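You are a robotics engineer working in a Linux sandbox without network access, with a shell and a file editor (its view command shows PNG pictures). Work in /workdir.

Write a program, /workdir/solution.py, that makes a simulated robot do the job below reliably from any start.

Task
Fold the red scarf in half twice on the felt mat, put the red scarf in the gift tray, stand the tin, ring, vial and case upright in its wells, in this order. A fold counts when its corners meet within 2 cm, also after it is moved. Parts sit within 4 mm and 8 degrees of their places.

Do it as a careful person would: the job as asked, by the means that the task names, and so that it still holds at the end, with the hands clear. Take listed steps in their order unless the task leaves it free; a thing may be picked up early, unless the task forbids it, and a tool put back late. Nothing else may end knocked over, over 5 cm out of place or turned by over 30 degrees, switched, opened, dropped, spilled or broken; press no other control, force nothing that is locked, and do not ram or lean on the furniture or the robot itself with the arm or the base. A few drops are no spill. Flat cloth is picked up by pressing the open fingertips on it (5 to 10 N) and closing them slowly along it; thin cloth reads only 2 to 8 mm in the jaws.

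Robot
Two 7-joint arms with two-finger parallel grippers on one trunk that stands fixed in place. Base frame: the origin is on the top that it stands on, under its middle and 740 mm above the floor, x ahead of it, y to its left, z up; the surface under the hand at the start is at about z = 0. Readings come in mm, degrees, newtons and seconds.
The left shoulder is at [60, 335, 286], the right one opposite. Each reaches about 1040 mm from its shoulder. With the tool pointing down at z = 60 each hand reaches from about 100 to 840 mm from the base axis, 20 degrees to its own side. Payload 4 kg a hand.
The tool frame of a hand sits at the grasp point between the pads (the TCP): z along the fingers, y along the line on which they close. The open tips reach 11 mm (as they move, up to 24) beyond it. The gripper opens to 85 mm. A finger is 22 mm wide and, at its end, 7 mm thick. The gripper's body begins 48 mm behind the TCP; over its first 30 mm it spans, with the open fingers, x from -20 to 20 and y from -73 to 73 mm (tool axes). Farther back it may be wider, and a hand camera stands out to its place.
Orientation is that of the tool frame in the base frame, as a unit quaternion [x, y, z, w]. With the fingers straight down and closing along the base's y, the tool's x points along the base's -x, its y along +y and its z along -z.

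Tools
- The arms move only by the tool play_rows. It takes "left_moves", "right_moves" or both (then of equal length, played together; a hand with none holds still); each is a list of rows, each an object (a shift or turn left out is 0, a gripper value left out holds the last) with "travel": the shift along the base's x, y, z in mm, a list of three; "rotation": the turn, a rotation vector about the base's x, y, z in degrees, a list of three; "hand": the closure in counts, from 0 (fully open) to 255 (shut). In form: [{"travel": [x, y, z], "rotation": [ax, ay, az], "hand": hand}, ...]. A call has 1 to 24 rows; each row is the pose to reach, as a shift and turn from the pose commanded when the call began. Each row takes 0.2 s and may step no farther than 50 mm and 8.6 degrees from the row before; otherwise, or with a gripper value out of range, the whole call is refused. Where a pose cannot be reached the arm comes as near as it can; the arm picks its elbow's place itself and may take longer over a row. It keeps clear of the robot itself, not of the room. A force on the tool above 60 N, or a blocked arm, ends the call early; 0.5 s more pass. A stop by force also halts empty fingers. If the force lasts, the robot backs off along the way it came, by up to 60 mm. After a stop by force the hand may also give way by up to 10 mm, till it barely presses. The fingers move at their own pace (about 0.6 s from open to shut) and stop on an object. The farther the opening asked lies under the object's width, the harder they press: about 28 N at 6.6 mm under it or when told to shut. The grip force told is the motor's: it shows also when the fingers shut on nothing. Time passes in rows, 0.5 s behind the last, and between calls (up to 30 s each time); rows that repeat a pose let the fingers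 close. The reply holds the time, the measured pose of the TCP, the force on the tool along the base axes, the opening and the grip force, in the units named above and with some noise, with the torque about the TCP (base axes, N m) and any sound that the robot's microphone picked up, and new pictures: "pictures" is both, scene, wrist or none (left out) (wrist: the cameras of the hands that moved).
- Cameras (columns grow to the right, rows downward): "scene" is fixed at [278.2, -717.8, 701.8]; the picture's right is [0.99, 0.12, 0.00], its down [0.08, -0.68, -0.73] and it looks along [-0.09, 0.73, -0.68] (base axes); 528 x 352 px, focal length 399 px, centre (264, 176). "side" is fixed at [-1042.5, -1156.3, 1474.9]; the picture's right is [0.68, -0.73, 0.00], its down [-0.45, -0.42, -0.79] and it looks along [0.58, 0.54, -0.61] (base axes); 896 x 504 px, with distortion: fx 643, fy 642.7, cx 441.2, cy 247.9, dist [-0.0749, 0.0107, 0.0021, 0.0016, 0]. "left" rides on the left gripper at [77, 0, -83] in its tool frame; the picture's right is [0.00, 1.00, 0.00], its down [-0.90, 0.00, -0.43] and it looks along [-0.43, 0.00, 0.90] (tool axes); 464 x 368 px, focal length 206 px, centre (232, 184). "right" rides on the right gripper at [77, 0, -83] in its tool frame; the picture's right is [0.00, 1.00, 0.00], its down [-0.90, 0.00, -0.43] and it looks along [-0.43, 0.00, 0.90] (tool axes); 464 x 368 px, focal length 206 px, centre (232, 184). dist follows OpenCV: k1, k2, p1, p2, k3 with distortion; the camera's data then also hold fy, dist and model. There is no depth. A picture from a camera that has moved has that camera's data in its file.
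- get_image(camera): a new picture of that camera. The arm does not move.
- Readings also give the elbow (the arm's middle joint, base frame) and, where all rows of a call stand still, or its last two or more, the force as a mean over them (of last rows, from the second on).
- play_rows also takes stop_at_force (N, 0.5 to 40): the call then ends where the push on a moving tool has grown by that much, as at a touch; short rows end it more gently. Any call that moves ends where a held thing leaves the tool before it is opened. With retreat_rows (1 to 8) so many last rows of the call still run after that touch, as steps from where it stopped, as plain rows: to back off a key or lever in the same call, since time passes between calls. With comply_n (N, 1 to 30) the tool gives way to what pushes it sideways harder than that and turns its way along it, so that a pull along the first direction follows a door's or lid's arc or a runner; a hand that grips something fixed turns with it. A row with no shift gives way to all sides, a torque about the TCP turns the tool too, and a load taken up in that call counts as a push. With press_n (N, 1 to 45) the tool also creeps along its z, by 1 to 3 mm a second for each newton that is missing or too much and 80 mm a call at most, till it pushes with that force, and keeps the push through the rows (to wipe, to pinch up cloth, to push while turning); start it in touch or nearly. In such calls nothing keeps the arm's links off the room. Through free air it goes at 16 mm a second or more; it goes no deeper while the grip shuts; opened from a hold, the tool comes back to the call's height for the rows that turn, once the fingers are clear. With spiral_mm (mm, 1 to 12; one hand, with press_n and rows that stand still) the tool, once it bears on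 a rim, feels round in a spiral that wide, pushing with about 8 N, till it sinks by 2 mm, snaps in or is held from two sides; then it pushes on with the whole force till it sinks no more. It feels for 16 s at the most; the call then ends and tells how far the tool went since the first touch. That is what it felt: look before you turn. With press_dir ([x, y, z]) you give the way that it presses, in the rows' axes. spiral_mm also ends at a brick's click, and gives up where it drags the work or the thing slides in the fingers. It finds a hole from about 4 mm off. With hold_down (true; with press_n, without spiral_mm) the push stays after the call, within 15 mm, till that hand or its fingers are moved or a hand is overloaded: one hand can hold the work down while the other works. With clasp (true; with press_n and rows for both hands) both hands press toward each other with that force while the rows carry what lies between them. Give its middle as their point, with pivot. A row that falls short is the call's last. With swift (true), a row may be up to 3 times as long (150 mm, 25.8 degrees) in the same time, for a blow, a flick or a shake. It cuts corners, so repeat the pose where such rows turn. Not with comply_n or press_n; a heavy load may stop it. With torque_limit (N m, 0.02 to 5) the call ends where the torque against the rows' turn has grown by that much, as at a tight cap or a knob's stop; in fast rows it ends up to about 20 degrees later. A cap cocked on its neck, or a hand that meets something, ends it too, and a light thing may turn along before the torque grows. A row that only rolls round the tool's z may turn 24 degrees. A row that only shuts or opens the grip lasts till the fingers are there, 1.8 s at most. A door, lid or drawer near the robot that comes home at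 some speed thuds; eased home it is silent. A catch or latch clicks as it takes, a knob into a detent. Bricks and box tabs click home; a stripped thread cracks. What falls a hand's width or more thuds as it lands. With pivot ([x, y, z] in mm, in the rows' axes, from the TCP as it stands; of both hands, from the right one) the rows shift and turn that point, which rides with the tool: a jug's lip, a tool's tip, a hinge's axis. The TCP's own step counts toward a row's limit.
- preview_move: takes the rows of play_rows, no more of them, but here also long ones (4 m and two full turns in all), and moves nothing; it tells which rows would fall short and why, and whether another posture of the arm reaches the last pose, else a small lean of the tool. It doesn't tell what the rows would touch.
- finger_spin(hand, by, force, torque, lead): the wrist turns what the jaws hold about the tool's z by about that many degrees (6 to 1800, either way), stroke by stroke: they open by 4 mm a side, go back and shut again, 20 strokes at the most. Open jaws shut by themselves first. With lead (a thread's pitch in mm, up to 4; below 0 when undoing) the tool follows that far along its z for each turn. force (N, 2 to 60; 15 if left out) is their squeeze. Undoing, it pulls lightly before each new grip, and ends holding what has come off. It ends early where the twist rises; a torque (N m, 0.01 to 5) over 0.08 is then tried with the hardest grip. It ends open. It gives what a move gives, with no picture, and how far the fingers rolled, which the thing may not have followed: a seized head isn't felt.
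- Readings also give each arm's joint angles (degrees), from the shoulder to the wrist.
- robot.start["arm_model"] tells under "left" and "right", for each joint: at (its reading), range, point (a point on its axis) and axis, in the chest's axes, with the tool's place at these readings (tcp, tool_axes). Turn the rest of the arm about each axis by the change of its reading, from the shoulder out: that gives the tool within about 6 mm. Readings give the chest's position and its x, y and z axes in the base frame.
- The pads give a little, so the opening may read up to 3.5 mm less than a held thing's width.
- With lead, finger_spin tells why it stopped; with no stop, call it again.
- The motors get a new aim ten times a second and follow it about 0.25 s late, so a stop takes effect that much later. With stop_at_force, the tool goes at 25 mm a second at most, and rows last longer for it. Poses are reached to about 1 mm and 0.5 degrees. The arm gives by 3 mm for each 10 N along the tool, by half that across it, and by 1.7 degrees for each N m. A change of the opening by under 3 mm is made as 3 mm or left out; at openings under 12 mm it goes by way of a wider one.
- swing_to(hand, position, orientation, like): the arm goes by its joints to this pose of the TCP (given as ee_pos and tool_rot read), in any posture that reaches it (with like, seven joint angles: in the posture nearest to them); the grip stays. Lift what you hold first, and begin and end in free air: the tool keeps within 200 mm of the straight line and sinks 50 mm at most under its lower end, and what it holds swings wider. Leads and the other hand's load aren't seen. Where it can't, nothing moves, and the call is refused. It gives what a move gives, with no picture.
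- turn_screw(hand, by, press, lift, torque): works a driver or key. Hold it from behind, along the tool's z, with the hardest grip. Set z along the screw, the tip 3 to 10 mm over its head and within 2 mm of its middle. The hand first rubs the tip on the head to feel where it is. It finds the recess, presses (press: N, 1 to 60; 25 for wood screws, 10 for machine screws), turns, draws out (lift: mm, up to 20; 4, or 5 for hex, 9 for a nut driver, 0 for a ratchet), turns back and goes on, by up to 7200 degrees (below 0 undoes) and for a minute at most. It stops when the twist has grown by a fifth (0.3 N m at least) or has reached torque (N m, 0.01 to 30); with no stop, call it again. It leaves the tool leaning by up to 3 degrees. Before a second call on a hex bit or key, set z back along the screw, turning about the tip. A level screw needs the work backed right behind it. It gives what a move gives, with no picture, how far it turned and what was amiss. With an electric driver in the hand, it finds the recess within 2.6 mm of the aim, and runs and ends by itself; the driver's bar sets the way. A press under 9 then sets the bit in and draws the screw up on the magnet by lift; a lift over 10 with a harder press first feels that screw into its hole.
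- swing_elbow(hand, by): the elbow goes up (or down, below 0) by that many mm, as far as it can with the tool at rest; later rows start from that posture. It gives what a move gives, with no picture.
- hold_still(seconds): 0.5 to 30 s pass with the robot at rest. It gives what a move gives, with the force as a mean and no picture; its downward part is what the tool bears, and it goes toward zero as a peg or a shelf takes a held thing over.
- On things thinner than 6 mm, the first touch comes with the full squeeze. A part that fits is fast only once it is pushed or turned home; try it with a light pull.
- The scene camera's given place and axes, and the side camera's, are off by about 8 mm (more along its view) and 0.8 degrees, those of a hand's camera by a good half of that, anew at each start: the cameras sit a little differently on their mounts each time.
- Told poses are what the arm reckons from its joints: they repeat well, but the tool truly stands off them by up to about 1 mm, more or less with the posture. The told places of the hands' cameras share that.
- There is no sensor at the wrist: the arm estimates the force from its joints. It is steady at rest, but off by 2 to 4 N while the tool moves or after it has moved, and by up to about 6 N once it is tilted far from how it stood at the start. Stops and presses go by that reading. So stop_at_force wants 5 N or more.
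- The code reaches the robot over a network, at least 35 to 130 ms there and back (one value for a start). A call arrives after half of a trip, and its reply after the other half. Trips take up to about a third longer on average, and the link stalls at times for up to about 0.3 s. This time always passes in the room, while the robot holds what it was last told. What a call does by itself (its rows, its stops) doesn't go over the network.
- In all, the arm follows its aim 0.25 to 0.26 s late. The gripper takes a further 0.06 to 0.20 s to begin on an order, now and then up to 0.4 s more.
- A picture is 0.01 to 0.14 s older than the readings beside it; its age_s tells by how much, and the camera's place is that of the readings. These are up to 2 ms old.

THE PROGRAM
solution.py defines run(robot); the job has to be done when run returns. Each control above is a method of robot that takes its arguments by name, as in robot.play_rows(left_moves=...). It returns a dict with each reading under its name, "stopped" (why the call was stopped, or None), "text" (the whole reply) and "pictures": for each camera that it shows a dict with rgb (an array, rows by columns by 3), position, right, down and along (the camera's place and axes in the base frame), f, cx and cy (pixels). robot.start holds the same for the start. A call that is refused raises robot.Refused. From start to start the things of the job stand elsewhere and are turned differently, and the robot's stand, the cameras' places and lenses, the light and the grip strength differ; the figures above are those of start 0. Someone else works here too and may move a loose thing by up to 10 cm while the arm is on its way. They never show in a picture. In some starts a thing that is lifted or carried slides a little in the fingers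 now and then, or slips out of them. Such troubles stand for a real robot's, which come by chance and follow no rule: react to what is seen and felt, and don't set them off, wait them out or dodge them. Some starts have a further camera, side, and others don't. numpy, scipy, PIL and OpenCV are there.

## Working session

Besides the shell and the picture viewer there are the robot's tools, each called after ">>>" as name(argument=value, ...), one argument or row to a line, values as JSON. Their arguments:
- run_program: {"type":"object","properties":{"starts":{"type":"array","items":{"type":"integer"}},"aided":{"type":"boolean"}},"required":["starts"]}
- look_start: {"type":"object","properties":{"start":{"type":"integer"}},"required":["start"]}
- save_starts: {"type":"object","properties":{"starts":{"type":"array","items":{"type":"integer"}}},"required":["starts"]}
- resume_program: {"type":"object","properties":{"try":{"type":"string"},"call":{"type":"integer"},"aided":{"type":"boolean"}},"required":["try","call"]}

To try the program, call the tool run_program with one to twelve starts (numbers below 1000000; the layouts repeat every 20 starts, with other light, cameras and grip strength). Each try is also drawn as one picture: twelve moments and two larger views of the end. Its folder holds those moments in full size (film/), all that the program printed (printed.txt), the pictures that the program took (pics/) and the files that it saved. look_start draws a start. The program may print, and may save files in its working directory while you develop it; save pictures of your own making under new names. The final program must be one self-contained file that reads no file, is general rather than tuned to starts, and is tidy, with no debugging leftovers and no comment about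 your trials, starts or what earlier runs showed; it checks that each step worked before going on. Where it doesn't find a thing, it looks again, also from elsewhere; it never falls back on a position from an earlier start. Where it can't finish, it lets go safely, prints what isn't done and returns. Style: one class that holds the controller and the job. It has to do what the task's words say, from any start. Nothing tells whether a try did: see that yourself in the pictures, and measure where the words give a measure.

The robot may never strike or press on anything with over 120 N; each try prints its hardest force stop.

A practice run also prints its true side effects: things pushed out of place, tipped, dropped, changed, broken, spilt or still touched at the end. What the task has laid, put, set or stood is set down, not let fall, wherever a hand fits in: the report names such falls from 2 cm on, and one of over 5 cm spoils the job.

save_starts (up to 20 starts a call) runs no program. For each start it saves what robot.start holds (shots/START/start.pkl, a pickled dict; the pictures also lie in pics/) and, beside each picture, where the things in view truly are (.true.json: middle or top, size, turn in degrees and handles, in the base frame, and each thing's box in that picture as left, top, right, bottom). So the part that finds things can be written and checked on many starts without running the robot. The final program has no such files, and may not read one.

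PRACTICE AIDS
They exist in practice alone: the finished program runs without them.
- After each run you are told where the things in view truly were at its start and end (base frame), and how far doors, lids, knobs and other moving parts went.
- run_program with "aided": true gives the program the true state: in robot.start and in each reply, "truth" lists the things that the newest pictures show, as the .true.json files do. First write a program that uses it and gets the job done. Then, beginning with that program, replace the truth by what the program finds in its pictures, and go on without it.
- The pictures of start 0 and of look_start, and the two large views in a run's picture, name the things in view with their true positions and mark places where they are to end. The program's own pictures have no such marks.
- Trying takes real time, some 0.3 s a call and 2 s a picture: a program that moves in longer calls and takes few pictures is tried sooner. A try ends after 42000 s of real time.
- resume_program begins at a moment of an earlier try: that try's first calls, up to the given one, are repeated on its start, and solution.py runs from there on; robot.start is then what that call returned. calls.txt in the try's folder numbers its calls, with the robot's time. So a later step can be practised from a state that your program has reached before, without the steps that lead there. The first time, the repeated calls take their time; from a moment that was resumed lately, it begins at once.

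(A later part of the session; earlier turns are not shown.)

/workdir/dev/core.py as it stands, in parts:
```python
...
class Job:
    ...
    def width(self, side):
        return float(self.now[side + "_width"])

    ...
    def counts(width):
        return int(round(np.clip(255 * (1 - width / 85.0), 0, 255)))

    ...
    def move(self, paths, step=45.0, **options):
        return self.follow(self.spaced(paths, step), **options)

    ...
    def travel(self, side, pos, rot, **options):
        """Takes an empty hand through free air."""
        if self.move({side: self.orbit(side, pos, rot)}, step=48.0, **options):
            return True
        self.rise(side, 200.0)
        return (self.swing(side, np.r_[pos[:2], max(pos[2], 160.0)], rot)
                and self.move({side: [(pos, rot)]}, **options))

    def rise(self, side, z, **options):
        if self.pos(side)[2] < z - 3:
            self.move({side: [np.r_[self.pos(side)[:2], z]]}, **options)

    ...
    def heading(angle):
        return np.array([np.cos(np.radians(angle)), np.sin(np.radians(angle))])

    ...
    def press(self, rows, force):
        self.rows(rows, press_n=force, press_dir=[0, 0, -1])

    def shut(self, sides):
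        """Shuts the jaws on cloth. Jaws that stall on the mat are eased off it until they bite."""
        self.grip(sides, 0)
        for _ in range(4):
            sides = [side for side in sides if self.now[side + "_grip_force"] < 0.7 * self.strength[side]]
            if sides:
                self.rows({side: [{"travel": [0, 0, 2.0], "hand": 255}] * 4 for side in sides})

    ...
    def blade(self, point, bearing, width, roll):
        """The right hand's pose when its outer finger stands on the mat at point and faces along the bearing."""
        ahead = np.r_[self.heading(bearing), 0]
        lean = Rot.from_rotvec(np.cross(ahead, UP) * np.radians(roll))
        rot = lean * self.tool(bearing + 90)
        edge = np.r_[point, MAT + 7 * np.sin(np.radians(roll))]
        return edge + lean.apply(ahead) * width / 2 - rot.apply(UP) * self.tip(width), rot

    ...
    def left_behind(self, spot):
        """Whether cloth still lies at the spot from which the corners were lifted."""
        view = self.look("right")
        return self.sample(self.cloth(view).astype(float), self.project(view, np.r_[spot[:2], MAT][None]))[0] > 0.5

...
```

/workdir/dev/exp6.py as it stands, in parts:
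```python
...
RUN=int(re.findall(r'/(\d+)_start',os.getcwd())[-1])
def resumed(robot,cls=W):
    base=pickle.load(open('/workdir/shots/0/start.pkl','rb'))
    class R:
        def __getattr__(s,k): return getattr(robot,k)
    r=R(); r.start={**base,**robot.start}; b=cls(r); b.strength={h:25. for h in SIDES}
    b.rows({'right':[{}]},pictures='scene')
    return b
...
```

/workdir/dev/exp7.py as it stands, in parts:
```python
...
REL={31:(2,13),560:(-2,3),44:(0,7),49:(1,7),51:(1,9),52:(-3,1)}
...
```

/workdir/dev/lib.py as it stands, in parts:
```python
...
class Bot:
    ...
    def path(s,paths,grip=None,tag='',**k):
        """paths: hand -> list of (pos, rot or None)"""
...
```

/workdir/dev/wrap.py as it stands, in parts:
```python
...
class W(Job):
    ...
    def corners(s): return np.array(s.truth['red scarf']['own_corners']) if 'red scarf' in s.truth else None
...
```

```bash
cd /workdir; cat dev/p4_parts.py; cat dev/wrap.py
```

```text
    # ------------------------------------------------------------------ handling the parts

    def well(self, name):
        return self.insert[:2] + self.turned([PARTS[name][2], 0], self.insert[5])

    def study_wells(self):
        """Measures the insert from two sides and notes which parts stand in their wells. Gives the views."""
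        for _ in range(3):
            self.rise("right", 130.0)
            above = self.within("right", self.insert[:2] + self.turned([10, 0], self.insert[5]), 240, 640)
            views = [self.view_from("right", above, 130.0, yaw + self.insert[5]) for yaw in (270, 180)]
            if all(views):
                pose, support = self.fit(views, "insert", self.snap(views[0], "insert", self.insert, 12)[0])
                if support > 0.45:
                    self.insert = pose
                    seated = [name for name in PARTS if name in self.done + [self.astray] and self.seated(name, views)]
                    self.done = [step for step in self.done if step not in PARTS] + seated
                    return views
            self.find_tray()
        raise RuntimeError("the wells cannot be made out")

    def seated(self, name, views):
        """Whether a part stands on the floor of its well."""
        home = np.r_[self.well(name), WELL_FLOOR, 0, 0, self.insert[5]]
        pose, support = self.fit(views, name, home, free=(0, 1, 2), reaches=(4, 3, 2))
        self.report(name, home, pose, support)
        return support > 0.6 and np.linalg.norm(pose[:2] - home[:2]) < 3.5 and pose[2] < WELL_FLOOR + 3.6

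    def report(self, *args):
        pass

    def search(self, name, mistaken):
        """Looks at the table round the tray, from one place after the other, until the part seems to show."""
        def fresh(place):
            return all(np.linalg.norm(place - other) > 25 for other in mistaken)

        self.rise("right", 200.0)
        best = LIKELY
        for offset in ((120, -70), (-60, -110), (260, -110), (60, 90), (-200, -80), (330, 60)):
            point = self.within("right", self.insert[:2] + self.turned(offset, self.insert[5]), 320, 600)
            view = np.linalg.norm(point) > 230 and self.view_from(
                "right", point, 330.0, 180.0 + self.bearing(point - self.shoulder["right"][:2]))
            if not view:
                continue
            for other in PARTS:
                if other not in self.done:
                    pose, support = self.find_part(view, other, fresh)
                    if support > (best if other == name else SURE[other] + 0.1):
                        self.loose[other], best = pose, support if other == name else best
            if best > SURE[name] + 0.1:
                break
        return name in self.loose

    def holding(self, name, foot, yaw, tilt):
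        """The pose of the hand that holds a part with its foot here: the fingers leave its lowest 10 mm free."""
        rot = self.tool(yaw, tilt)
        c, s = self.heading(abs(tilt))
        return foot + (10.5 + 11 * s + 8 * c) * UP - (self.tip(PARTS[name][0]) - 8) * rot.apply(UP), rot

    def crowding(self, name, pos, rot):
        """How near the open hand comes to the other parts, the tray and the robot's own posts; 0 when clear."""
        half = PARTS[name][0] / 2 + OPEN_BY / 2 + 4
        balls = np.array([[x, s * half, 14, 5] for x in (-7, 7) for s in (-1, 1)]
                         + [[0, s * 55, -62, 24] for s in (-1, 1)] + [[84, s * 12, -86, 16] for s in (-1, 1)], float)
        spots = pos + rot.apply(balls[:, :3])
        posts = [(pose[:2], PARTS[other][0] * (0.7 if other == "case" else 0.5), PARTS[other][1])
                 for other, pose in self.loose.items() if other != name]
        posts += [(self.shoulder["right"][:2], 55, 400), (self.chest[:2], 60, 900)]
        gaps = [np.maximum(np.linalg.norm(spots[:, :2] - place, axis=1) - radius, spots[:, 2] - top)
                for place, radius, top in posts]
        x, y = self.turned(spots[:, :2] - self.insert[:2], -self.insert[5]).T
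        gaps.append(np.max([np.abs(x) - 109, np.abs(y - 107) - 150, spots[:, 2] - 30], 0))
        return float(np.clip(10 + balls[:, 3] - np.min(gaps, 0), 0, None).sum())

    def plan(self, name, pose, ruled_out):
        """Yaw at the part, yaw at the well and the tilt kept between them, so that the part stays upright."""
        def awkward(foot, yaw, tilt):
            pos, rot = self.holding(name, foot, yaw, tilt)
            twist = (yaw - self.bearing(self.wrist("right", pos, rot))) % 360
            return 10 * (self.strain("right", pos, rot) + max(0, abs(twist - 180) - 160))

        seat = np.r_[self.well(name), WELL_FLOOR]
        plans = []
        for tilt in range(0, 37, 3):
            drop = min((self.insert[5] + a for a in (180, 0)), key=lambda yaw: awkward(seat, yaw, tilt))
            for yaw in (pose[5] + np.arange(0, 360, 90) if name == "case" else np.arange(0, 360, 15)):
                if all(abs((yaw - other + 180) % 360 - 180) > 20 for other in ruled_out):
                    cost = (tilt + awkward(seat, drop, tilt) + awkward(pose[:3], yaw, tilt)
                            + 3 * self.crowding(name, *self.holding(name, pose[:3], yaw, tilt))
                            + 6 * abs(self.heading(yaw - self.insert[5])[0]) + 0.01 * abs(yaw % 360 - 200))
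                    plans.append((cost, yaw, drop, tilt))
        if not plans:
            raise RuntimeError(f"the hand cannot get at the {name}")
        return min(plans)[1:]

    def approach(self, name):
        """Comes down over a part, look by look, following it if it is moved. Gives the grasp that fits, or None."""
        mistaken, ruled_out, plan, planned, level = [], [], None, None, 0
        for _ in range(24):
            if name not in self.loose and not self.search(name, mistaken):
                return None
            pose = self.loose[name]
            if plan is None or np.linalg.norm(pose[:2] - planned[:2]) > 8:
                plan, planned, level = self.plan(name, pose, ruled_out), pose, 0
            yaw, drop, tilt = plan
            yaw += (pose[5] - planned[5] + 45) % 90 - 45
            pos, rot = self.holding(name, pose[:3], yaw, tilt)
            if level == len(HOVERS):
                return pose, yaw, drop, tilt
            self.rise("right", pos[2] + HOVERS[level])
            if not self.travel("right", pos + HOVERS[level] * UP, rot, grip=PARTS[name][0] + OPEN_BY):
                ruled_out.append(yaw)
                plan = None
                continue
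            seen, support = self.find_part(self.look("right"), name, lambda place: np.linalg.norm(place - pose[:2]) < 130)
            self.report(name, pose, seen, support)
            if support < SURE[name]:
                mistaken += [pose[:2]] * (level == 0)
                del self.loose[name]
                plan, ruled_out = None, []
                continue
            self.loose[name] = seen
            level += np.linalg.norm(seen[:2] - pose[:2]) < (8 if level == 0 else 2.5)
        return None

    def holds(self, name):
        return abs(self.width("right") - PARTS[name][0] + 1.5) < 3.5 and self.now["right_grip_force"] > 6

    def in_hand(self, name, foot, turn):
        """Measures how far the held part has slid down. Gives its foot in the tool's frame; None if gone or askew."""
        view, rot = self.look("right"), self.ori("right")
        if not self.holds(name):
            return None
        expected = np.r_[self.pos("right") + rot.apply(foot), 0, 0, self.bearing(rot.apply([0, 1, 0])) + turn]
        pose, support = max((self.fit([view], name, expected - [0, 0, slid, 0, 0, 0], free=(2,))
                             for slid in (0, 4, 8, 12)), key=lambda found: found[1])
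        self.report(name, expected, pose, support)
        return rot.inv().apply(pose[:3] - self.pos("right")) if support > 0.3 else None

    def set_down(self):
        """Lowers the hand until what it holds, or a finger, bears on something, and lets go."""
        if self.now["right_grip_force"] > 6 and self.width("right") > 10:
            self.move({"right": [np.r_[self.pos("right")[:2], 22.0]]}, step=4.0, stop_at_force=6.0)
        self.grip(["right"], self.width("right") + 7)
        self.move({"right": [self.pos("right") + 30 * UP]}, step=10.0)

    def pick(self, name, pose, yaw, tilt):
        """Grips a part and lifts it. Gives its foot in the tool's frame, or None."""
        width = PARTS[name][0]
        pos, rot = self.holding(name, pose[:3], yaw, tilt)
        self.move({"right": [(pos + (HOVERS[-1] - 4) * UP, rot)]})
        if self.move({"right": [(pos, rot)]}, step=6.0, stop_at_force=8.0):
            self.grip(["right"], width - 9)
            if self.holds(name):
                foot = self.ori("right").inv().apply(pose[:3] - self.pos("right")) * (1, 0, 1)
                self.move({"right": [pos + CARRY * UP]}, step=12.0)
                held = self.in_hand(name, foot, 0.0)
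                if held is not None and np.linalg.norm(held - foot) < 4:
                    return foot
                self.set_down()
        self.grip(["right"], width + OPEN_BY)
        return None

    def carry(self, name, foot, place, rot):
        """Takes the held part over a place, as low as the things on its way allow. Tells whether it arrives."""
        way = np.array([pos[:2] for pos, _ in self.orbit("right", np.r_[place, CARRY] - rot.apply(foot), rot, 20.0)])
        tops = [CARRY - 12]
        for other, (width, height, _) in PARTS.items():
            at = self.well(other) if other in self.done else self.loose.get(other, way[0])[:2]
            if other != name and np.linalg.norm(way - at, axis=1).min() < 0.7 * (width + PARTS[name][0]) + 15:
                tops.append(height + WELL_FLOOR * (other in self.done))
        goal = np.r_[place, max(tops) + 12] - rot.apply(foot)
        self.rise("right", goal[2])
        return self.move({"right": self.orbit("right", goal, rot, 20.0)}) and self.holds(name)

    def seat(self, name, foot, rot):
        """Sets the part that is held over its well into it, and lets go."""
        def hand(z):
            return np.r_[self.well(name), z] - rot.apply(foot), rot

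        self.move({"right": [hand(INSERT_TOP + 20)]}, step=12.0)
        held = self.in_hand(name, foot, 0.0)
        if held is not None and np.linalg.norm(held - foot) > 3:
            foot = held
        if self.holds(name):
            self.move({"right": [hand(INSERT_TOP + 6)]}, step=12.0)
            self.move({"right": [hand(WELL_FLOOR - 1.5)]}, step=2.0, stop_at_force=6.0)
        if self.holds(name) and self.pos("right")[2] > hand(INSERT_TOP - 3)[0][2]:
            self.rows({"right": [{}] * 3}, press_n=10.0, press_dir=[0, 0, -1], spiral_mm=4.0)
        clear = np.r_[self.turned([0, max(0.0, PARTS[name][0] - 32) / 9], self.insert[5]), 0.5]     # of the tray's wall
        self.rows({"right": [{"hand": self.counts(PARTS[name][0] + 5), "travel": clear.tolist()}] * 3})
        self.move({"right": [self.pos("right") + 36 * UP]}, step=9.0)

    def stand(self, name, views):
        """One try at standing a part in its well."""
        grasp = self.approach(name)
        if grasp is None:
            raise RuntimeError(f"the {name} is not in sight")
        pose, yaw, drop, tilt = grasp
        foot = self.pick(name, pose, yaw, tilt)
        if foot is None:
            return
        self.astray, rot = name, self.tool(drop, tilt)
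        del self.loose[name]
        if self.carry(name, foot, self.well(name), rot):
            self.seat(name, foot, rot)
        else:
            self.set_down()

    def stand_parts(self):
        for _ in range(14):
            views = self.study_wells()
            waiting = [name for name in PARTS if name not in self.done]
            if not waiting:
                return
            self.stand(waiting[0], views)
        raise RuntimeError("the parts do not stay in their wells")

    # ------------------------------------------------------------------ the job

    def let_go(self):
        """Sets down whatever a hand still holds, opens the jaws and lifts the hands."""
        for side in SIDES:
            try:
                if self.now[side + "_grip_force"] > 5 and self.width(side) > 0.25:
                    self.move({side: [np.r_[self.pos(side)[:2], 30.0]]}, step=10.0, stop_at_force=8.0)
                self.grip([side], min(85.0, self.width(side) + 25))
                self.rise(side, 200.0)
            except self.robot.Refused as refusal:
                print(f"The {side} hand could not be cleared: {refusal}")

    def work(self):
        try:
            self.survey()
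            crease, angle = self.fold_once()
            self.done.append("first fold")
            corner = self.fold_again(crease, angle)
            self.done.append("second fold")
            self.stow_scarf(corner, angle)
            self.done.append("scarf in the tray")
            self.stand_parts()
            self.rise("right", 220.0)
            print("The scarf lies folded in the tray and the four parts stand in their wells.")
        except (RuntimeError, self.robot.Refused) as trouble:
            self.let_go()
            missing = [step for step in ("first fold", "second fold", "scarf in the tray", *PARTS)
                       if step not in self.done]
            print(f"Stopped: {trouble}. Not done: {', '.join(missing)}.")


def run(robot):
    Job(robot).work()
"""Logging subclass for practice runs; the truth is only written down, never used."""
import os,time,pickle,sys,traceback,numpy as np
from PIL import Image
import core
from core import *
_f=open('log.txt','w')
def log(*a): _f.write(' '.join(str(x) for x in a)+'\n'); _f.flush()
import re
START=int((re.findall(r'start(\d+)',os.getcwd()) or [0])[-1])
def ri(v): return str(np.round(np.array(v,float)).astype(int).tolist()).replace(' ','')
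def r1(v): return str(np.round(np.array(v,float),1).tolist()).replace(' ','')
NAMES=dict(tin='hair pin tin',ring='wooden scarf ring',vial='glitter vial',case='brooch case')
SKIP={'call','rows','follow','move','press','grip','travel','round_shoulder','swing','rise','view_from','look','carry_cloth','<listcomp>','<dictcomp>','<genexpr>'}
class W(Job):
    n=0
    def __init__(s,robot):
        super().__init__(robot); s.truth={}; s.note(robot.start); s.last={}
    def note(s,o):
        for x in o.get('truth',[]) or []: s.truth[x['name']+('_top' if 'top' in x else '')]=dict(x,n=s.n)
    def tag(s):
        f=sys._getframe(2)
        while f.f_code.co_name in SKIP: f=f.f_back
        return f.f_code.co_name
    def call(s,name,**k):
        t=time.time(); s.n+=1; tag=s.tag()
        try: o=super().call(name,**k)
        except s.robot.Refused as e:
            log(f'[{s.n} {tag} {name}] REFUSED',e); raise
        line=f"[{s.n} {tag} {name.replace('play_rows','')}] r{time.time()-t:.0f} t={o.get('clock')}"
        for h in SIDES:
            if h+'_moves' in k or k.get('hand')==h: line+=f" {h[0]}{r1(o[h+'_ee_pos'])} F{ri(o[h+'_contact_force'])} w{o[h+'_width']} g{o[h+'_grip_force']:.0f} q{ri(o[h+'_joint angles'])}"
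        s.note(o)
        for x in o.get('truth',[]) or []:
            if x['name']=='red scarf': d=f" S{ri(x['own_corners'])} top{x['top_z']:.0f} op{x['lies_open']}"
            elif x['name'] in NAMES.values() or (x['name']=='gift tray' and 'centre' in x): d=f" {x['name'].split()[-1]}{ri(x['centre'])}y{x['yaw']:.0f}t{x['tilt']:.0f}"
            else: continue
            if s.last.get(x['name'])!=d: line+=d; s.last[x['name']]=d
        log(line,*[l for l in o['text'].split('\n') if not l.startswith(('clock','left_','right_','chest','left joints allow','right joints allow','left mean','right mean','picture'))])
        for cam,p in (o.get('pictures') or {}).items():
            f=f'v{s.n:03d}_{tag}_{cam}'; Image.fromarray(np.asarray(p['rgb'],np.uint8)).save(f+'.png')
            pickle.dump({**{a:b for a,b in p.items() if a!='rgb'},'ee':o.get(cam+'_ee_pos'),'rot':o.get(cam+'_tool_rot'),'w':o.get(cam+'_width'),'truth':s.truth,'mount':s.mount.get(cam),'insert':s.insert,'done':list(s.done),'astray':s.astray},open(f+'.pkl','wb'))
        return o
    def corners(s): return np.array(s.truth['red scarf']['own_corners']) if 'red scarf' in s.truth else None
    def spread(s,name,ref=None):
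        C=s.corners()
        if C is None: return
        t=s.truth['red scarf']; D=max(np.linalg.norm(C[i]-C[j]) for i in range(4) for j in range(i))
        log('R',name,ri(C[:,:2]-(C[:,:2].mean(0) if ref is None else ref)),'z',ri(C[:,2]),'max',round(D),'top',round(t['top_z']),'op',t['lies_open'])
    def study_scarf(s,side,views):
        super().study_scarf(side,views); log('R scarf',side,r1(s.scarf[side]),'mount',r1(s.mount[side]))
    def ridge(s,h,o):
        r=super().ridge(h,o); log('R ridge',h,round(r,1),s.width(h)); return r
    def pinch(s,spots,*a):
        log('R var',s.strength['left'],s.strength['right']); super().pinch(spots,*a); log('R pinch',[s.width(h) for h in spots],'g',[s.now[h+'_grip_force'] for h in spots])
    def plough(s,st):
        super().plough(st); s.spread('plough',np.array(st[-1][:2]))
    def left_behind(s,spot):
        r=super().left_behind(spot); s.spread(f'lifted {int(r)} w{s.width("right")}'); return r
    def report_bay(s,x,y): log('R bay',ri([x.min(),x.max(),y.min()-BAY,y.max()-BAY]))
    def cloth_only(s):
        try:
            s.survey(); O,a=s.fold_once(); s.stow_scarf(s.fold_again(O,a),a)
        except (RuntimeError,s.robot.Refused) as e: s.let_go(); print(e)
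    def fold_once(s):
        O,a=super().fold_once(); C=s.corners()
        if C is not None: log('R lay1',ri(C[:,:2]-O),'d',ri((C[0]-C[3])[:2]),ri((C[1]-C[2])[:2]))
        return O,a
    def flip_shift(s,far,near,*a):
        r=super().flip_shift(far,near,*a); log('R seen',r1(far),r1(near),'shift',r1(r)); return r
    def fold_again(s,*a):
        r=super().fold_again(*a); s.spread('flip',r); return r
    def stow_scarf(s,*a):
        try: super().stow_scarf(*a)
        finally: s.spread('tray')
    def study_wells(s):
        v=super().study_wells(); tr=s.truth.get('gift tray'); out=[]
        for name in PARTS:
            t=s.truth.get(NAMES[name])
            if t and tr and (name in s.done or name==s.astray): out.append(f"{name}{'+' if name in s.done else '-'}{ri(np.array(t['centre'])-np.r_[tr['centre'][:2]+s.turned([PARTS[name][2],-107],tr['yaw']+90),8+PARTS[name][1]/2])}t{t['tilt']:.0f}")
        log('R wells',r1(s.insert[[0,1,5]]),*out); return v
    def plan(s,name,*a):
        r=super().plan(name,*a); log('R plan',name,ri(a[0][:2]),ri(r)); return r
    def report(s,name,expected,pose,support):
        t=s.truth.get(NAMES[name])
        log('R',sys._getframe(1).f_code.co_name,name,'seen',r1((pose-expected)[:3]) if pose is not None else None,round(support,2),*(['true',r1(np.array(t['centre'])-[0,0,PARTS[name][1]/2]-expected[:3]),'tilt',t['tilt']] if t else []))
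    def let_go(s):
        log('R FAIL',traceback.format_exc().strip().split('\n')[-1]); super().let_go()
    def parts_only(s):
        try:
            s.survey(); s.stand_parts()
            s.rise('right',220.)
        except (RuntimeError,s.robot.Refused) as e: s.let_go(); print(e)
```

```bash
cd /workdir; cat dev/exp7.py; cat dev/exp6.py | head -60; cat solution.py; cat cl.sh pl.sh lg.py; ls runs | tail -20
```

```text
from exp6 import *
def take(s,corner,nudge=38.,rolls=(8,8,0,0),bear=0.,name='',wig=0.,widths=(64,32,12,6),hang=True):
    corner=np.array(corner,float); bearing=135.+bear; inward=s.heading(bearing); side=s.heading(bearing+90)
    P=s.corners()
    st=[(*(corner-6*inward),bearing,widths[0],rolls[0])]
    p=corner+nudge*inward
    if wig: st+=[(*(p+wig*side),bearing,widths[0],rolls[0])]
    st+=[(*(p+inward*(widths[0]-w)),bearing,w,r) for w,r in zip(widths,rolls)]
    log('R',name); s.plough(st); s.shut(['right']); spot=s.pos('right')
    s.move({'right':[spot+np.r_[inward*run,up] for run,up in ((3,15),(20,40),(55,55))]},step=15.)
    s.left_behind(spot)
    if hang:
        here=s.pos('right')[:2]
        s.carry_cloth({'right':[s.leaning('right',np.r_[here+inward*run,z],225.) for run,z in ((45,170),(60,270))]},30.)
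        s.rows({'right':[{}]*5},pictures='scene'); s.spread('hang')
CORNER={31:None}
class F(W):
    steps=((6,6,7,8,3),)*9; force=12.
    def plough(self, stations):
        stations = np.array(stations, float)
        start, rot = self.blade(stations[0, :2], *stations[0, 2:])
        self.rise("right", 60.0)
        self.travel("right", start + 35 * UP, rot, grip=stations[0, 3]); self.move({"right": [(start + 1.5 * UP, rot)]})
        self.press({"right": [{}] * 5}, self.force)
        rows = []
        for a, b, st in zip(stations, stations[1:], self.steps):
            for station in np.linspace(a, b, int(np.ceil((np.abs(b - a) / st).max())) + 1)[1:]:
                pos, turn = self.blade(station[:2], *station[2:])
                rows.append({"hand": self.counts(station[3]), "travel": (pos - start).tolist(),
                             "rotation": np.degrees((turn * rot.inv()).as_rotvec()).tolist()})
        self.press({"right": rows}, self.force); self.spread('plough',np.array(stations[-1][:2]))
REL={31:(2,13),560:(-2,3),44:(0,7),49:(1,7),51:(1,9),52:(-3,1)}
def take2(s,table,name='',hang=False):
    """table rows: run of the outer finger from the corner, width, roll[, lateral, bearing]"""
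    corner=s.corners()[0,:2]-REL[START]; inward=s.heading(135); side=s.heading(225)
    st=[(*(corner+r[0]*inward+(r[3] if len(r)>3 else 0)*side),135.+(r[4] if len(r)>4 else 0),r[1],r[2]) for r in table]
    log('R',START,name); s.plough(st); s.shut(['right']); spot=s.pos('right')
    s.move({'right':[spot+np.r_[inward*run,up] for run,up in ((3,15),(20,40),(55,55))]},step=15.)
    s.left_behind(spot)
def pin(w,h=2.): return np.degrees(np.arcsin(h/(w+7)))
def stepwise(s,table,name=''):
    corner=s.corners()[0,:2]-REL[START]; inward=s.heading(135); side=s.heading(225)
    st=np.array([(*(corner+r[0]*inward),135.,r[1],r[2]) for r in table])
    start,rot=s.blade(st[0,:2],*st[0,2:]); s.rise('right',60.)
    s.travel('right',start+35*UP,rot,grip=st[0,3]); s.move({'right':[(start+1.5*UP,rot)]}); s.press({'right':[{}]*5},12.)
    for a,b in zip(st,st[1:]):
        start,rot=s.blade(a[:2],*a[2:]); rows=[]
        for q in np.linspace(a,b,int(np.ceil((np.abs(b-a)/(6,6,7,8,3)).max()))+1)[1:]:
            pos,turn=s.blade(q[:2],*q[2:]); rows.append({'hand':s.counts(q[3]),'travel':(pos-start).tolist(),'rotation':np.degrees((turn*rot.inv()).as_rotvec()).tolist()})
        s.rows({'right':rows},press_n=12.,press_dir=[0,0,-1],pictures='wrist')
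        R=s.ori('right'); w=s.width('right'); y=R.apply([0,1,0]); y*=np.sign(y[:2]@inward)
        face=s.pos('right')+R.apply(UP)*s.tip(w)-y*w/2; C=s.corners()
        log('R',name,'run',round((face[:2]-corner)@inward),'w',w,'roll',round(np.degrees(np.arcsin(y[2])),1),'facez',round(face[2],1),'ahead',ri((C[:,:2]-face[:2])@inward),'lat',ri((C[:,:2]-face[:2])@side),'z',ri(C[:,2]),'top',s.truth['red scarf']['top_z'])
    s.shut(['right']); spot=s.pos('right')
    s.move({'right':[spot+np.r_[inward*run,up] for run,up in ((3,15),(20,40),(55,55))]},step=15.); s.left_behind(spot)
from wrap import *
RUN=int(re.findall(r'/(\d+)_start',os.getcwd())[-1])
def resumed(robot,cls=W):
    base=pickle.load(open('/workdir/shots/0/start.pkl','rb'))
    class R:
        def __getattr__(s,k): return getattr(robot,k)
    r=R(); r.start={**base,**robot.start}; b=cls(r); b.strength={h:25. for h in SIDES}
    b.rows({'right':[{}]},pictures='scene')
    return b
BASE=[(78,14,166),(65,24,169),(51,32,173),(35,38,177),(18,42,182),(0,43,187),(-17,42,191),(-32,38,194),(-45,34,195),(-55,28,194),(-64,22,188),(-73,17,177)]
TAUT=[(89,15,163),(85,27,163),(76,38,165),(62,44,167),(42,45,172),(20,44,180),(0,43,187)]+BASE[6:]
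def flip(s,path=BASE,k=0.,roll=0.,lead=0.,step=25,chunks=1,endz=20,yawlin=False,name='',peek=False,mid=0.,tail=None,prof=None):
    O=s.pos('left')[:2]-[0,HALF]; P=s.corners()[:,:2]-O
    def note(t):
        Q=s.corners()-np.r_[O,0]; log('R',name,t,'pre',ri(P[0]-P[3]),'C0',ri(Q[0]),'C3-C0',ri(Q[3]-Q[0]),'d1',ri(Q[1,:2]-P[1]),'top',s.truth['red scarf']['top_z'],'w',s.width('left'))
    rows=[]; n=len(path)
    for i,(b,e,r) in enumerate(list(path)+[(np.degrees(np.arctan2(y,x)),np.degrees(np.arctan2(z,np.hypot(x,y))),np.linalg.norm([x,y,z])) for x,y,z in (tail or [(0,-162,endz)])]):
        p=np.r_[O+r*np.cos(np.radians(e))*s.heading(b),4+r*np.sin(np.radians(e))]
        ph=min(1,(i+1)/n); yaw=270-180*ph if yawlin else 180+b
        yaw-=lead*np.sin(np.pi*(90-b)/180)
        u=np.clip((-b)/60,0,1)
        rot=Rot.from_rotvec(np.r_[s.heading(b-90),0]*np.radians(k*e))*Rot.from_rotvec(np.r_[s.heading(b),0]*np.radians(np.interp(-b,[-90,-60,-30,0,30,60,90],prof) if prof else roll*u+mid*np.cos(np.radians(b))**2))*s.tool(yaw)
        rows.append((p-16*rot.apply(UP),rot))
    for j,c in enumerate(np.array_split(np.arange(len(rows)),chunks)):
        s.carry_cloth({'left':[rows[i] for i in c]},step)
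        if chunks>1: note(f'c{j}')
    pass
    if peek:
        s.travel('right',np.r_[O+[45,-245],150],s.tool(90,45)); s.move({'right':[(np.r_[O+[45,-245],80],s.tool(90,50))]}); s.look('right')
    s.grip(['left'],26.); s.move({'left':[s.pos('left')+70*UP]}); s.rows({'left':[{}]},pictures='scene'); note('rel')
    if peek: s.look('right')
import sys; sys.path.insert(0,'/workdir/dev')
from exp7 import *
def run(robot):
    r=8 if RUN%2==0 else 3
    stepwise(resumed(robot),[(-6,64,r),(14,64,r),(28,64,r),(44,64,r),(60,48,r),(76,32,max(r,5)),(88,20,4),(102,6,0)])
python3 lg.py $1 '^R (var|ridge|pinch|lay1|flip|lifted|bay|tray|FAIL)' | sed 's/ op 0.*//; s/^R //; s/^lay1 .* d /lay1 /; s/RuntimeError: //; s/ g \[.*//' | awk '/^==/{printf "\n%s",$2; next} /^(var|pinch|lay1)/{$1=""; printf "%s;",$0; next} /^ridge/{printf " %s%s",substr($2,1,1),$3; next} /^bay/{printf " %s",$0; next} {printf "\n   %s",$0}'; echo
for f in runs/$1_start*/log.txt; do s=${f#*start}; s=${s%/*}; echo "$s: $(grep -c '^R plan' $f) plans $(grep -c ' search \].* t=' $f) search $(grep -c 'left the tool' $f) slips $(grep -c spiral $f) spiral; $(grep '^R wells' $f | head -1 | cut -d' ' -f3) $(grep '^R wells' $f | tail -1 | cut -d' ' -f3-) $(grep -E 'FAIL|REFUSED' $f | cut -c1-120)"; done
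import sys,re,glob
run=sys.argv[1]; pat=sys.argv[2] if len(sys.argv)>2 else '.'; only=sys.argv[3:] 
for f in sorted(glob.glob(f'runs/{run}_start*/log.txt'),key=lambda f:int(f.split('start')[1].split('/')[0])):
    st=f.split('start')[1].split('/')[0]
    if only and st not in only: continue
    print('==',st)
    for l in open(f):
        if re.search(pat,l): print(re.sub(r' r\d+ t=[\d.]+','',re.sub(r' q\[[^\]]*\]','',l.rstrip()))[:330])
109_start44
109_start46
109_start49
109_start51
109_start52
109_start54
109_start55
109_start56
109_start58
109_start59
110_start44
111_start49
112_start51
113_start52
114_start49
115_start49
116_start51
117_start51
118_start49
119_start49
```

```bash
cd /workdir
cat > dev/exp8.py <<'E'
from exp7 import *
def state(s,corner,name):
    inward=s.heading(135); side=s.heading(225)
    R=s.ori('right'); w=s.width('right'); y=R.apply([0,1,0]); y*=np.sign(y[:2]@inward)
    face=s.pos('right')+R.apply(UP)*s.tip(w)-y*w/2; C=s.corners()
    log('R',name,'run',round((face[:2]-corner)@inward),'w',round(w),'r',round(np.degrees(np.arcsin(y[2])),1),'z',round(face[2],1),'a',ri((C[:,:2]-face[:2])@inward),'l',ri((C[:,:2]-face[:2])@side),'z',r1(C[:,2]),'top',round(s.truth['red scarf']['top_z']))
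def script(s,segs,name='',steps=(6,6,7,8,3),corner=None):
    """segs: first (run,w,roll); then (force,[stations]) pressed, or ('hop',lift,station,force)"""
    if corner is None: corner=s.corners()[0,:2]-REL[START]
    inward=s.heading(135); side=s.heading(225)
    S=lambda r: np.array((*(corner+r[0]*inward+(r[3] if len(r)>3 else 0)*side),135.+(r[4] if len(r)>4 else 0),r[1],r[2]))
    a=S(segs[0]); start,rot=s.blade(a[:2],*a[2:]); s.rise('right',60.)
    log('R',START,name)
    s.travel('right',start+35*UP,rot,grip=a[3]); s.move({'right':[(start+1.5*UP,rot)]}); s.press({'right':[{}]*5},segs[1][0])
    for seg in segs[1:]:
        start,rot=s.blade(a[:2],*a[2:])
        if seg[0]=='hop':
            b=S(seg[2]); pos,turn=s.blade(b[:2],*b[2:]); here=s.pos('right'); R=s.ori('right')
            up=np.array([0,0,seg[1]]); d=pos-start; rv=np.degrees((turn*rot.inv()).as_rotvec())
            s.rows({'right':[{'travel':up.tolist()}]*2+[{'travel':(up+d*f).tolist(),'rotation':(rv*f).tolist()} for f in (.5,1,1)]})
            s.rows({'right':[{}]*6},press_n=seg[3],press_dir=[0,0,-1],pictures='wrist'); a=b; state(s,corner,'hop'); continue
        rows=[]
        for r in seg[1]:
            b=S(r)
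            for q in np.linspace(a,b,max(1,int(np.ceil((np.abs(b-a)/steps).max())))+1)[1:]:
                pos,turn=s.blade(q[:2],*q[2:]); rows.append({'hand':s.counts(q[3]),'travel':(pos-start).tolist(),'rotation':np.degrees((turn*rot.inv()).as_rotvec()).tolist()})
            a=b
        s.rows({'right':rows},press_n=seg[0],press_dir=[0,0,-1],pictures='wrist'); state(s,corner,'F%d'%seg[0])
    s.shut(['right']); spot=s.pos('right')
    s.move({'right':[spot+np.r_[inward*run,up] for run,up in ((3,15),(20,40),(55,55))]},step=15.); s.left_behind(spot)
E
cat > solution.py <<'E'
import sys; sys.path.insert(0,'/workdir/dev')
from exp8 import *
def run(robot):
    A=[(-6,85,16),(7,[(14,85,16)]),(20,[(14,85,6)]+[(14,85,6)]*2),(20,[(40,85,6)]),(14,[(70,38,8)]),(12,[(76,32,8),(96,12,0),(102,6,0)])]
    B=[(-6,64,20),(10,[(14,64,20)]),('hop',6,(20,64,20),18),(18,[(44,64,20)]),(14,[(70,38,12)]),(12,[(76,32,8),(96,12,0),(102,6,0)])]
    script(resumed(robot),A if RUN%2==0 else B,'AB'[RUN%2])
E
```

```text
(no output)
```

>>> resume_program(
  try="109_start49",
  call=52,
  aided=true,
)

```text
start 49: the program ran to its end; ended at 136 s after 12 calls; force stops 0; side effects: neckerchief is still touched; picture: runs/120_start49/film.png
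truly, at the start (base frame, mm): red scarf middle [350.0, -97.0, 3.0], its own corners [[170.0, 83.0, 3.0], [170.0, -277.0, 3.0], [530.0, -277.0, 3.0], [530.0, 83.0, 3.0]], 100% lying open; felt mat top [410.0, -77.0, 3.0], turned 90.0 degrees; gift tray top [242.0, -487.0, 4.0], turned 90.0 degrees; hair pin tin middle [11.0, -748.0, 13.0], turned 102.0 degrees; wooden scarf ring middle [230.0, -786.0, 13.0], turned 177.0 degrees; glitter vial middle [86.0, -677.0, 21.0], turned -39.0 degrees; brooch case middle [464.0, -746.0, 15.0], turned -91.0 degrees; small wicker basket middle [462.0, -536.0, 20.0], turned -96.0 degrees; gift tray middle [242.0, -527.0, 15.0], turned -90.0 degrees
truly, at the end (base frame, mm): red scarf middle [351.0, -47.0, 33.0], its own corners [[364.0, -46.0, 60.0], [361.0, -50.0, 53.0], [360.0, -52.0, 53.0], [355.0, -54.0, 55.0]], 14% lying open; felt mat top [410.0, -77.0, 3.0], turned 90.0 degrees; gift tray top [242.0, -487.0, 4.0], turned 90.0 degrees; hair pin tin middle [11.0, -748.0, 13.0], turned 102.0 degrees; wooden scarf ring middle [230.0, -786.0, 13.0], turned 177.0 degrees; glitter vial middle [86.0, -677.0, 21.0], turned -39.0 degrees; brooch case middle [464.0, -746.0, 15.0], turned -91.0 degrees; folded teal t-shirt middle [295.0, 318.0, 31.0], turned -89.0 degrees; folded teal t-shirt middle [305.0, 322.0, 10.0], turned -91.0 degrees; teal t-shirt middle [598.0, 402.0, 40.0], its own corners (two of the hem, then the upper outer ends) [[519.0, 397.0, 9.0], [591.0, 406.0, 9.0], [647.0, 304.0, 9.0], [543.0, 479.0, 9.0]], the middle of its top edge [682.0, 380.0, 13.0], 20% lying open; wicker basket middle [595.0, 393.0, 45.0], turned -90.0 degrees
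```

>>> resume_program(
  try="109_start49",
  call=52,
  aided=true,
)

```text
start 49: the program ran to its end; ended at 139 s after 13 calls; force stops 0; side effects: neckerchief is still touched; picture: runs/121_start49/film.png
truly, at the start (base frame, mm): red scarf middle [350.0, -97.0, 3.0], its own corners [[170.0, 83.0, 3.0], [170.0, -277.0, 3.0], [530.0, -277.0, 3.0], [530.0, 83.0, 3.0]], 100% lying open; felt mat top [410.0, -77.0, 3.0], turned 90.0 degrees; gift tray top [242.0, -487.0, 4.0], turned 90.0 degrees; hair pin tin middle [11.0, -748.0, 13.0], turned 102.0 degrees; wooden scarf ring middle [230.0, -786.0, 13.0], turned 177.0 degrees; glitter vial middle [86.0, -677.0, 21.0], turned -39.0 degrees; brooch case middle [464.0, -746.0, 15.0], turned -91.0 degrees; small wicker basket middle [462.0, -536.0, 20.0], turned -96.0 degrees; gift tray middle [242.0, -527.0, 15.0], turned -90.0 degrees
truly, at the end (base frame, mm): red scarf middle [359.0, -54.0, 26.0], its own corners [[387.0, -27.0, 85.0], [424.0, -110.0, 3.0], [357.0, -52.0, 58.0], [359.0, -49.0, 74.0]], 22% lying open; felt mat top [410.0, -77.0, 3.0], turned 90.0 degrees; gift tray top [242.0, -487.0, 4.0], turned 90.0 degrees; hair pin tin middle [11.0, -748.0, 13.0], turned 102.0 degrees; wooden scarf ring middle [230.0, -786.0, 13.0], turned 177.0 degrees; glitter vial middle [86.0, -677.0, 21.0], turned -39.0 degrees; brooch case middle [464.0, -746.0, 15.0], turned -91.0 degrees; folded teal t-shirt middle [295.0, 318.0, 31.0], turned -89.0 degrees; folded teal t-shirt middle [305.0, 322.0, 10.0], turned -91.0 degrees; teal t-shirt middle [598.0, 402.0, 40.0], its own corners (two of the hem, then the upper outer ends) [[519.0, 397.0, 9.0], [591.0, 406.0, 9.0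], [647.0, 304.0, 9.0], [543.0, 479.0, 9.0]], the middle of its top edge [682.0, 380.0, 13.0], 20% lying open; wicker basket middle [595.0, 393.0, 45.0], turned -90.0 degrees
```

```bash
cd /workdir; for r in 118 120 121; do python3 lg.py $r '^R'; done
```

```text
== 49
R  run 5 w 66.4 roll 6.6 facez 4.4 ahead [1,0,1,3] lat [-4,-2,1,5] z [5,3,3,4] top 29.0
R  run 20 w 66.4 roll 6.6 facez 4.7 ahead [1,1,0,0] lat [-5,-3,2,5] z [5,3,3,4] top 29.0
R  run 36 w 66.4 roll 6.6 facez 4.7 ahead [1,1,1,1] lat [-5,-1,1,5] z [6,3,3,4] top 32.0
R  run 51 w 50.9 roll 6.4 facez 4.9 ahead [1,1,1,1] lat [-5,-2,2,5] z [6,3,3,4] top 40.0
R  run 68 w 33.9 roll 6.5 facez 4.7 ahead [2,2,1,2] lat [-6,-2,1,5] z [6,3,3,4] top 44.0
R  run 85 w 19.2 roll 3.5 facez 4.1 ahead [2,0,1,1] lat [-6,-2,1,5] z [6,3,3,4] top 48.0
R  run 101 w 4.8 roll -0.1 facez 4.7 ahead [1,-3,1,1] lat [-5,-3,1,5] z [7,4,5,5] top 45.0
R lifted 1 w2.4 [[-10,16],[42,-37],[-14,12],[-18,9]] z [58,8,55,55] max 89 top 96 op 0.2
== 49
R 49 A
R F7 run 9 w 86 r 14.8 z 4.3 a [1,-1,-1,0] l [-5,-3,1,4] z [5.0,3.0,3.0,5.0] top 29
R F20 run 6 w 86 r 4.1 z 2.1 a [4,2,2,4] l [-5,-2,1,4] z [4.0,3.0,3.0,4.0] top 30
R F20 run 31 w 86 r 3.7 z 3.2 a [1,-1,-1,1] l [-6,-3,1,4] z [6.0,3.0,3.0,4.0] top 30
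R F14 run 62 w 40 r 6.5 z 4.9 a [1,-2,-1,2] l [-7,-2,1,4] z [9.0,3.0,3.0,5.0] top 44
R F12 run 99 w 5 r -0.4 z 4.8 a [1,0,-1,1] l [-7,-3,1,5] z [11.0,4.0,4.0,6.0] top 45
R lifted 0 w2.9 [[4,5],[2,0],[0,-2],[-5,-4]] z [60,53,53,55] max 14 top 94 op 0.14
== 49
R 49 B
R F10 run 5 w 66 r 18.3 z 5.5 a [1,0,-1,3] l [-5,-2,1,5] z [5.0,3.0,3.0,4.0] top 29
R hop run 14 w 68 r 18.9 z -6.2 a [13,11,13,13] l [-5,-2,1,5] z [7.0,3.0,4.0,7.0] top 30
R F18 run 38 w 68 r 19.6 z -13.9 a [17,5,23,17] l [-5,-2,3,5] z [11.0,3.0,11.0,10.0] top 36
R F14 run 67 w 50 r 12.3 z -5.6 a [7,3,20,4] l [-11,-2,4,-2] z [27.0,3.0,11.0,24.0] top 50
R F12 run 100 w 2 r -0.8 z 4.8 a [-8,-30,1,1] l [-28,-3,2,-2] z [37.0,3.0,9.0,25.0] top 45
R lifted 1 w1.9 [[5,32],[42,-50],[-25,8],[-23,10]] z [85,3,58,74] max 122 top 92 op 0.22
```

```bash
cd /workdir; cat > solution.py <<'E'
import sys; sys.path.insert(0,'/workdir/dev')
from exp8 import *
def run(robot):
    A=[(-6,85,16),(7,[(14,85,16)]),(20,[(14,85,6)]+[(14,85,6)]*2),(20,[(40,85,6)]),(14,[(70,38,8)]),(12,[(76,32,8),(96,12,0),(102,6,0)])]
    script(resumed(robot),A,'A')
E
```

```text
(no output)
```

>>> resume_program(
  try="109_start51",
  call=52,
  aided=true,
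)

```text
start 51: the program ran to its end; ended at 137 s after 13 calls; force stops 0; side effects: neckerchief is still touched; picture: runs/122_start51/film.png
truly, at the start (base frame, mm): red scarf middle [400.0, 53.0, 3.0], its own corners [[220.0, 233.0, 3.0], [220.0, -127.0, 3.0], [580.0, -127.0, 3.0], [580.0, 233.0, 3.0]], 100% lying open; felt mat top [460.0, 73.0, 3.0], turned 90.0 degrees; gift tray top [292.0, -337.0, 4.0], turned 90.0 degrees; hair pin tin middle [389.0, -616.0, 13.0], turned -72.0 degrees; wooden scarf ring middle [167.0, -580.0, 13.0], turned 93.0 degrees; glitter vial middle [100.0, -637.0, 21.0], turned 35.0 degrees; brooch case middle [513.0, -626.0, 15.0], turned 39.0 degrees; bare hair stick middle [232.0, -822.0, 22.0], turned -90.0 degrees; bare hair stick middle [232.0, -784.0, 22.0], turned -90.0 degrees; bare hair stick middle [232.0, -746.0, 22.0], turned -90.0 degrees; stick rest middle [210.0, -785.0, 11.0], turned -90.0 degrees; spacer bead middle [160.0, -930.0, 8.0], turned -90.0 degrees; pearl bead middle [210.0, -930.0, 11.0], turned -90.0 degrees; pearl bead middle [260.0, -930.0, 11.0], turned -90.0 degrees; bead tray middle [210.0, -1030.0, 5.0], turned -90.0 degrees
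truly, at the end (base frame, mm): red scarf middle [339.0, 42.0, 33.0], its own corners [[362.0, 38.0, 56.0], [354.0, 30.0, 54.0], [353.0, 28.0, 54.0], [359.0, 34.0, 54.0]], 15% lying open; felt mat top [460.0, 73.0, 3.0], turned 90.0 degrees; gift tray top [292.0, -337.0, 4.0], turned 90.0 degrees; hair pin tin middle [389.0, -616.0, 13.0], turned -72.0 degrees; wooden scarf ring middle [167.0, -580.0, 13.0], turned 93.0 degrees; glitter vial middle [100.0, -637.0, 21.0], turned 35.0 degrees; brooch case middle [513.0, -626.0, 15.0], turned 39.0 degrees; folded teal t-shirt middle [345.0, 468.0, 31.0], turned -89.0 degrees; folded teal t-shirt middle [355.0, 472.0, 10.0], turned -91.0 degrees
```

>>> resume_program(
  try="109_start52",
  call=52,
  aided=true,
)

```text
start 52: the program ran to its end; ended at 135 s after 12 calls; force stops 0; side effects: neckerchief is still touched; picture: runs/123_start52/film.png
truly, at the start (base frame, mm): red scarf middle [350.0, 3.0, 3.0], its own corners [[170.0, 183.0, 3.0], [170.0, -177.0, 3.0], [530.0, -177.0, 3.0], [530.0, 183.0, 3.0]], 100% lying open; felt mat top [410.0, 23.0, 3.0], turned 90.0 degrees; gift tray top [242.0, -388.0, 4.0], turned 90.0 degrees; hair pin tin middle [75.0, -614.0, 13.0], turned 163.0 degrees; wooden scarf ring middle [369.0, -690.0, 13.0], turned 30.0 degrees; glitter vial middle [468.0, -695.0, 21.0], turned -77.0 degrees; brooch case middle [290.0, -664.0, 15.0], turned -11.0 degrees; bare hair stick middle [182.0, -797.0, 22.0], turned -90.0 degrees; bare hair stick middle [182.0, -835.0, 22.0], turned -90.0 degrees; bare hair stick middle [182.0, -873.0, 22.0], turned -90.0 degrees; stick rest middle [160.0, -835.0, 11.0], turned -90.0 degrees; pearl bead middle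 [210.0, -980.0, 11.0], turned -90.0 degrees; pearl bead middle [160.0, -980.0, 11.0], turned -90.0 degrees; spacer bead middle [110.0, -980.0, 8.0], turned -90.0 degrees; bead tray middle [160.0, -1080.0, 5.0], turned -90.0 degrees; gift tray middle [242.0, -428.0, 15.0], turned -90.0 degrees
truly, at the end (base frame, mm): red scarf middle [353.0, 33.0, 35.0], its own corners [[360.0, 30.0, 54.0], [365.0, 36.0, 53.0], [364.0, 34.0, 53.0], [358.0, 28.0, 53.0]], 13% lying open; felt mat top [410.0, 23.0, 3.0], turned 90.0 degrees; gift tray top [242.0, -388.0, 4.0], turned 90.0 degrees; hair pin tin middle [75.0, -614.0, 13.0], turned 163.0 degrees; wooden scarf ring middle [369.0, -690.0, 13.0], turned 30.0 degrees; glitter vial middle [468.0, -695.0, 21.0], turned -77.0 degrees; brooch case middle [290.0, -664.0, 15.0], turned -11.0 degrees; folded teal t-shirt middle [295.0, 418.0, 31.0], turned -89.0 degrees; folded teal t-shirt middle [305.0, 422.0, 10.0], turned -91.0 degrees; teal t-shirt middle [598.0, 502.0, 40.0], its own corners (two of the hem, then the upper outer ends) [[519.0, 497.0, 9.0], [591.0, 506.0, 9.0], [647.0, 403.0, 9.0], [543.0, 579.0, 9.0]], the middle of its top edge [682.0, 479.0, 13.0], 20% lying open; wicker basket middle [595.0, 492.0, 45.0], turned -90.0 degrees
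```

>>> resume_program(
  try="055_start560",
  call=52,
  aided=true,
)

```text
start 560: the program ran to its end; ended at 145 s after 14 calls; force stops 0; side effects: neckerchief is still touched; picture: runs/124_start560/film.png
truly, at the start (base frame, mm): red scarf middle [400.0, 353.0, 3.0], its own corners [[220.0, 533.0, 3.0], [220.0, 173.0, 3.0], [580.0, 173.0, 3.0], [580.0, 533.0, 3.0]], 100% lying open; felt mat top [460.0, 373.0, 3.0], turned 90.0 degrees; gift tray top [292.0, -38.0, 4.0], turned 90.0 degrees; hair pin tin middle [81.0, -224.0, 13.0], turned -163.0 degrees; wooden scarf ring middle [187.0, -309.0, 13.0], turned 4.0 degrees; glitter vial middle [101.0, -143.0, 21.0], turned -26.0 degrees; brooch case middle [392.0, -306.0, 15.0], turned -133.0 degrees; small wicker basket middle [504.0, -79.0, 20.0], turned -91.0 degrees; gift tray middle [292.0, -78.0, 15.0], turned -90.0 degrees; bare hair stick middle [232.0, -447.0, 22.0], turned -90.0 degrees
truly, at the end (base frame, mm): red scarf middle [358.0, 258.0, 17.0], its own corners [[364.0, 255.0, 56.0], [425.0, 202.0, 3.0], [408.0, 211.0, 10.0], [365.0, 255.0, 54.0]], 22% lying open; felt mat top [460.0, 373.0, 3.0], turned 90.0 degrees; gift tray top [292.0, -38.0, 4.0], turned 90.0 degrees; hair pin tin middle [81.0, -224.0, 13.0], turned -163.0 degrees; wooden scarf ring middle [187.0, -309.0, 13.0], turned 4.0 degrees; glitter vial middle [101.0, -143.0, 21.0], turned -26.0 degrees; brooch case middle [392.0, -306.0, 15.0], turned -133.0 degrees; small wicker basket middle [504.0, -79.0, 20.0], turned -91.0 degrees; gift tray middle [292.0, -78.0, 15.0], turned -90.0 degrees; folded teal t-shirt middle [345.0, 768.0, 31.0], turned -89.0 degrees; folded teal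 t-shirt middle [355.0, 772.0, 10.0], turned -91.0 degrees
```

```bash
cd /workdir; for r in 122 123 124; do python3 lg.py $r '^R'; done
```

```text
== 51
R 51 A
R F7 run 8 w 86 r 15.0 z 4.2 a [0,1,-1,-1] l [-6,4,7,-1] z [4.0,3.0,4.0,4.0] top 29
R F20 run 6 w 86 r 4.1 z 2.3 a [3,3,2,2] l [-7,4,7,-2] z [4.0,3.0,3.0,3.0] top 29
R F20 run 29 w 86 r 3.6 z 3.2 a [2,0,0,-1] l [-7,4,6,-1] z [5.0,3.0,3.0,3.0] top 30
R F14 run 61 w 39 r 6.3 z 4.6 a [2,0,-1,-1] l [-7,5,7,-1] z [6.0,3.0,3.0,3.0] top 41
R F12 run 99 w 7 r -0.3 z 4.5 a [1,1,0,0] l [-7,5,7,-2] z [6.0,4.0,4.0,4.0] top 47
R lifted 0 w2.4 [[5,6],[-3,-2],[-4,-4],[2,2]] z [56,54,54,54] max 14 top 96 op 0.15
== 52
R 52 A
R F7 run 8 w 86 r 15.1 z 4.5 a [0,-1,0,0] l [2,-7,-5,3] z [5.0,3.0,3.0,4.0] top 29
R F20 run 6 w 86 r 4.2 z 2.7 a [3,2,2,2] l [1,-6,-4,3] z [4.0,3.0,3.0,3.0] top 29
R F20 run 30 w 86 r 3.8 z 3.7 a [1,-1,-1,-1] l [1,-6,-4,3] z [4.0,3.0,3.0,3.0] top 30
R F14 run 61 w 38 r 6.4 z 5.1 a [1,-1,0,1] l [2,-6,-4,4] z [5.0,3.0,3.0,3.0] top 46
R F12 run 100 w 5 r -0.2 z 4.9 a [1,2,1,1] l [1,-6,-4,4] z [6.0,4.0,4.0,4.0] top 49
R lifted 0 w2.5 [[-2,-2],[3,4],[2,2],[-4,-4]] z [54,53,53,53] max 11 top 97 op 0.13
== 560
R 560 A
R F7 run 7 w 86 r 14.9 z 4.2 a [0,-1,-1,-1] l [1,-2,3,0] z [5.0,3.0,3.0,3.0] top 26
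R F20 run 6 w 86 r 4.6 z 2.8 a [3,1,1,1] l [1,-2,2,0] z [4.0,3.0,3.0,3.0] top 26
R F20 run 31 w 86 r 4.2 z 3.7 a [0,-1,-1,0] l [1,-2,2,0] z [4.0,3.0,3.0,3.0] top 28
R F14 run 61 w 38 r 6.2 z 5.1 a [1,0,0,0] l [1,-1,3,0] z [4.0,3.0,3.0,3.0] top 29
R F12 run 90 w 5 r -1.5 z 5.4 a [1,-18,0,0] l [0,-2,3,0] z [6.0,3.0,4.0,5.0] top 33
R lifted 1 w2.0 [[-26,24],[34,-29],[18,-20],[-26,24]] z [56,3,10,54] max 97 top 82 op 0.22
```

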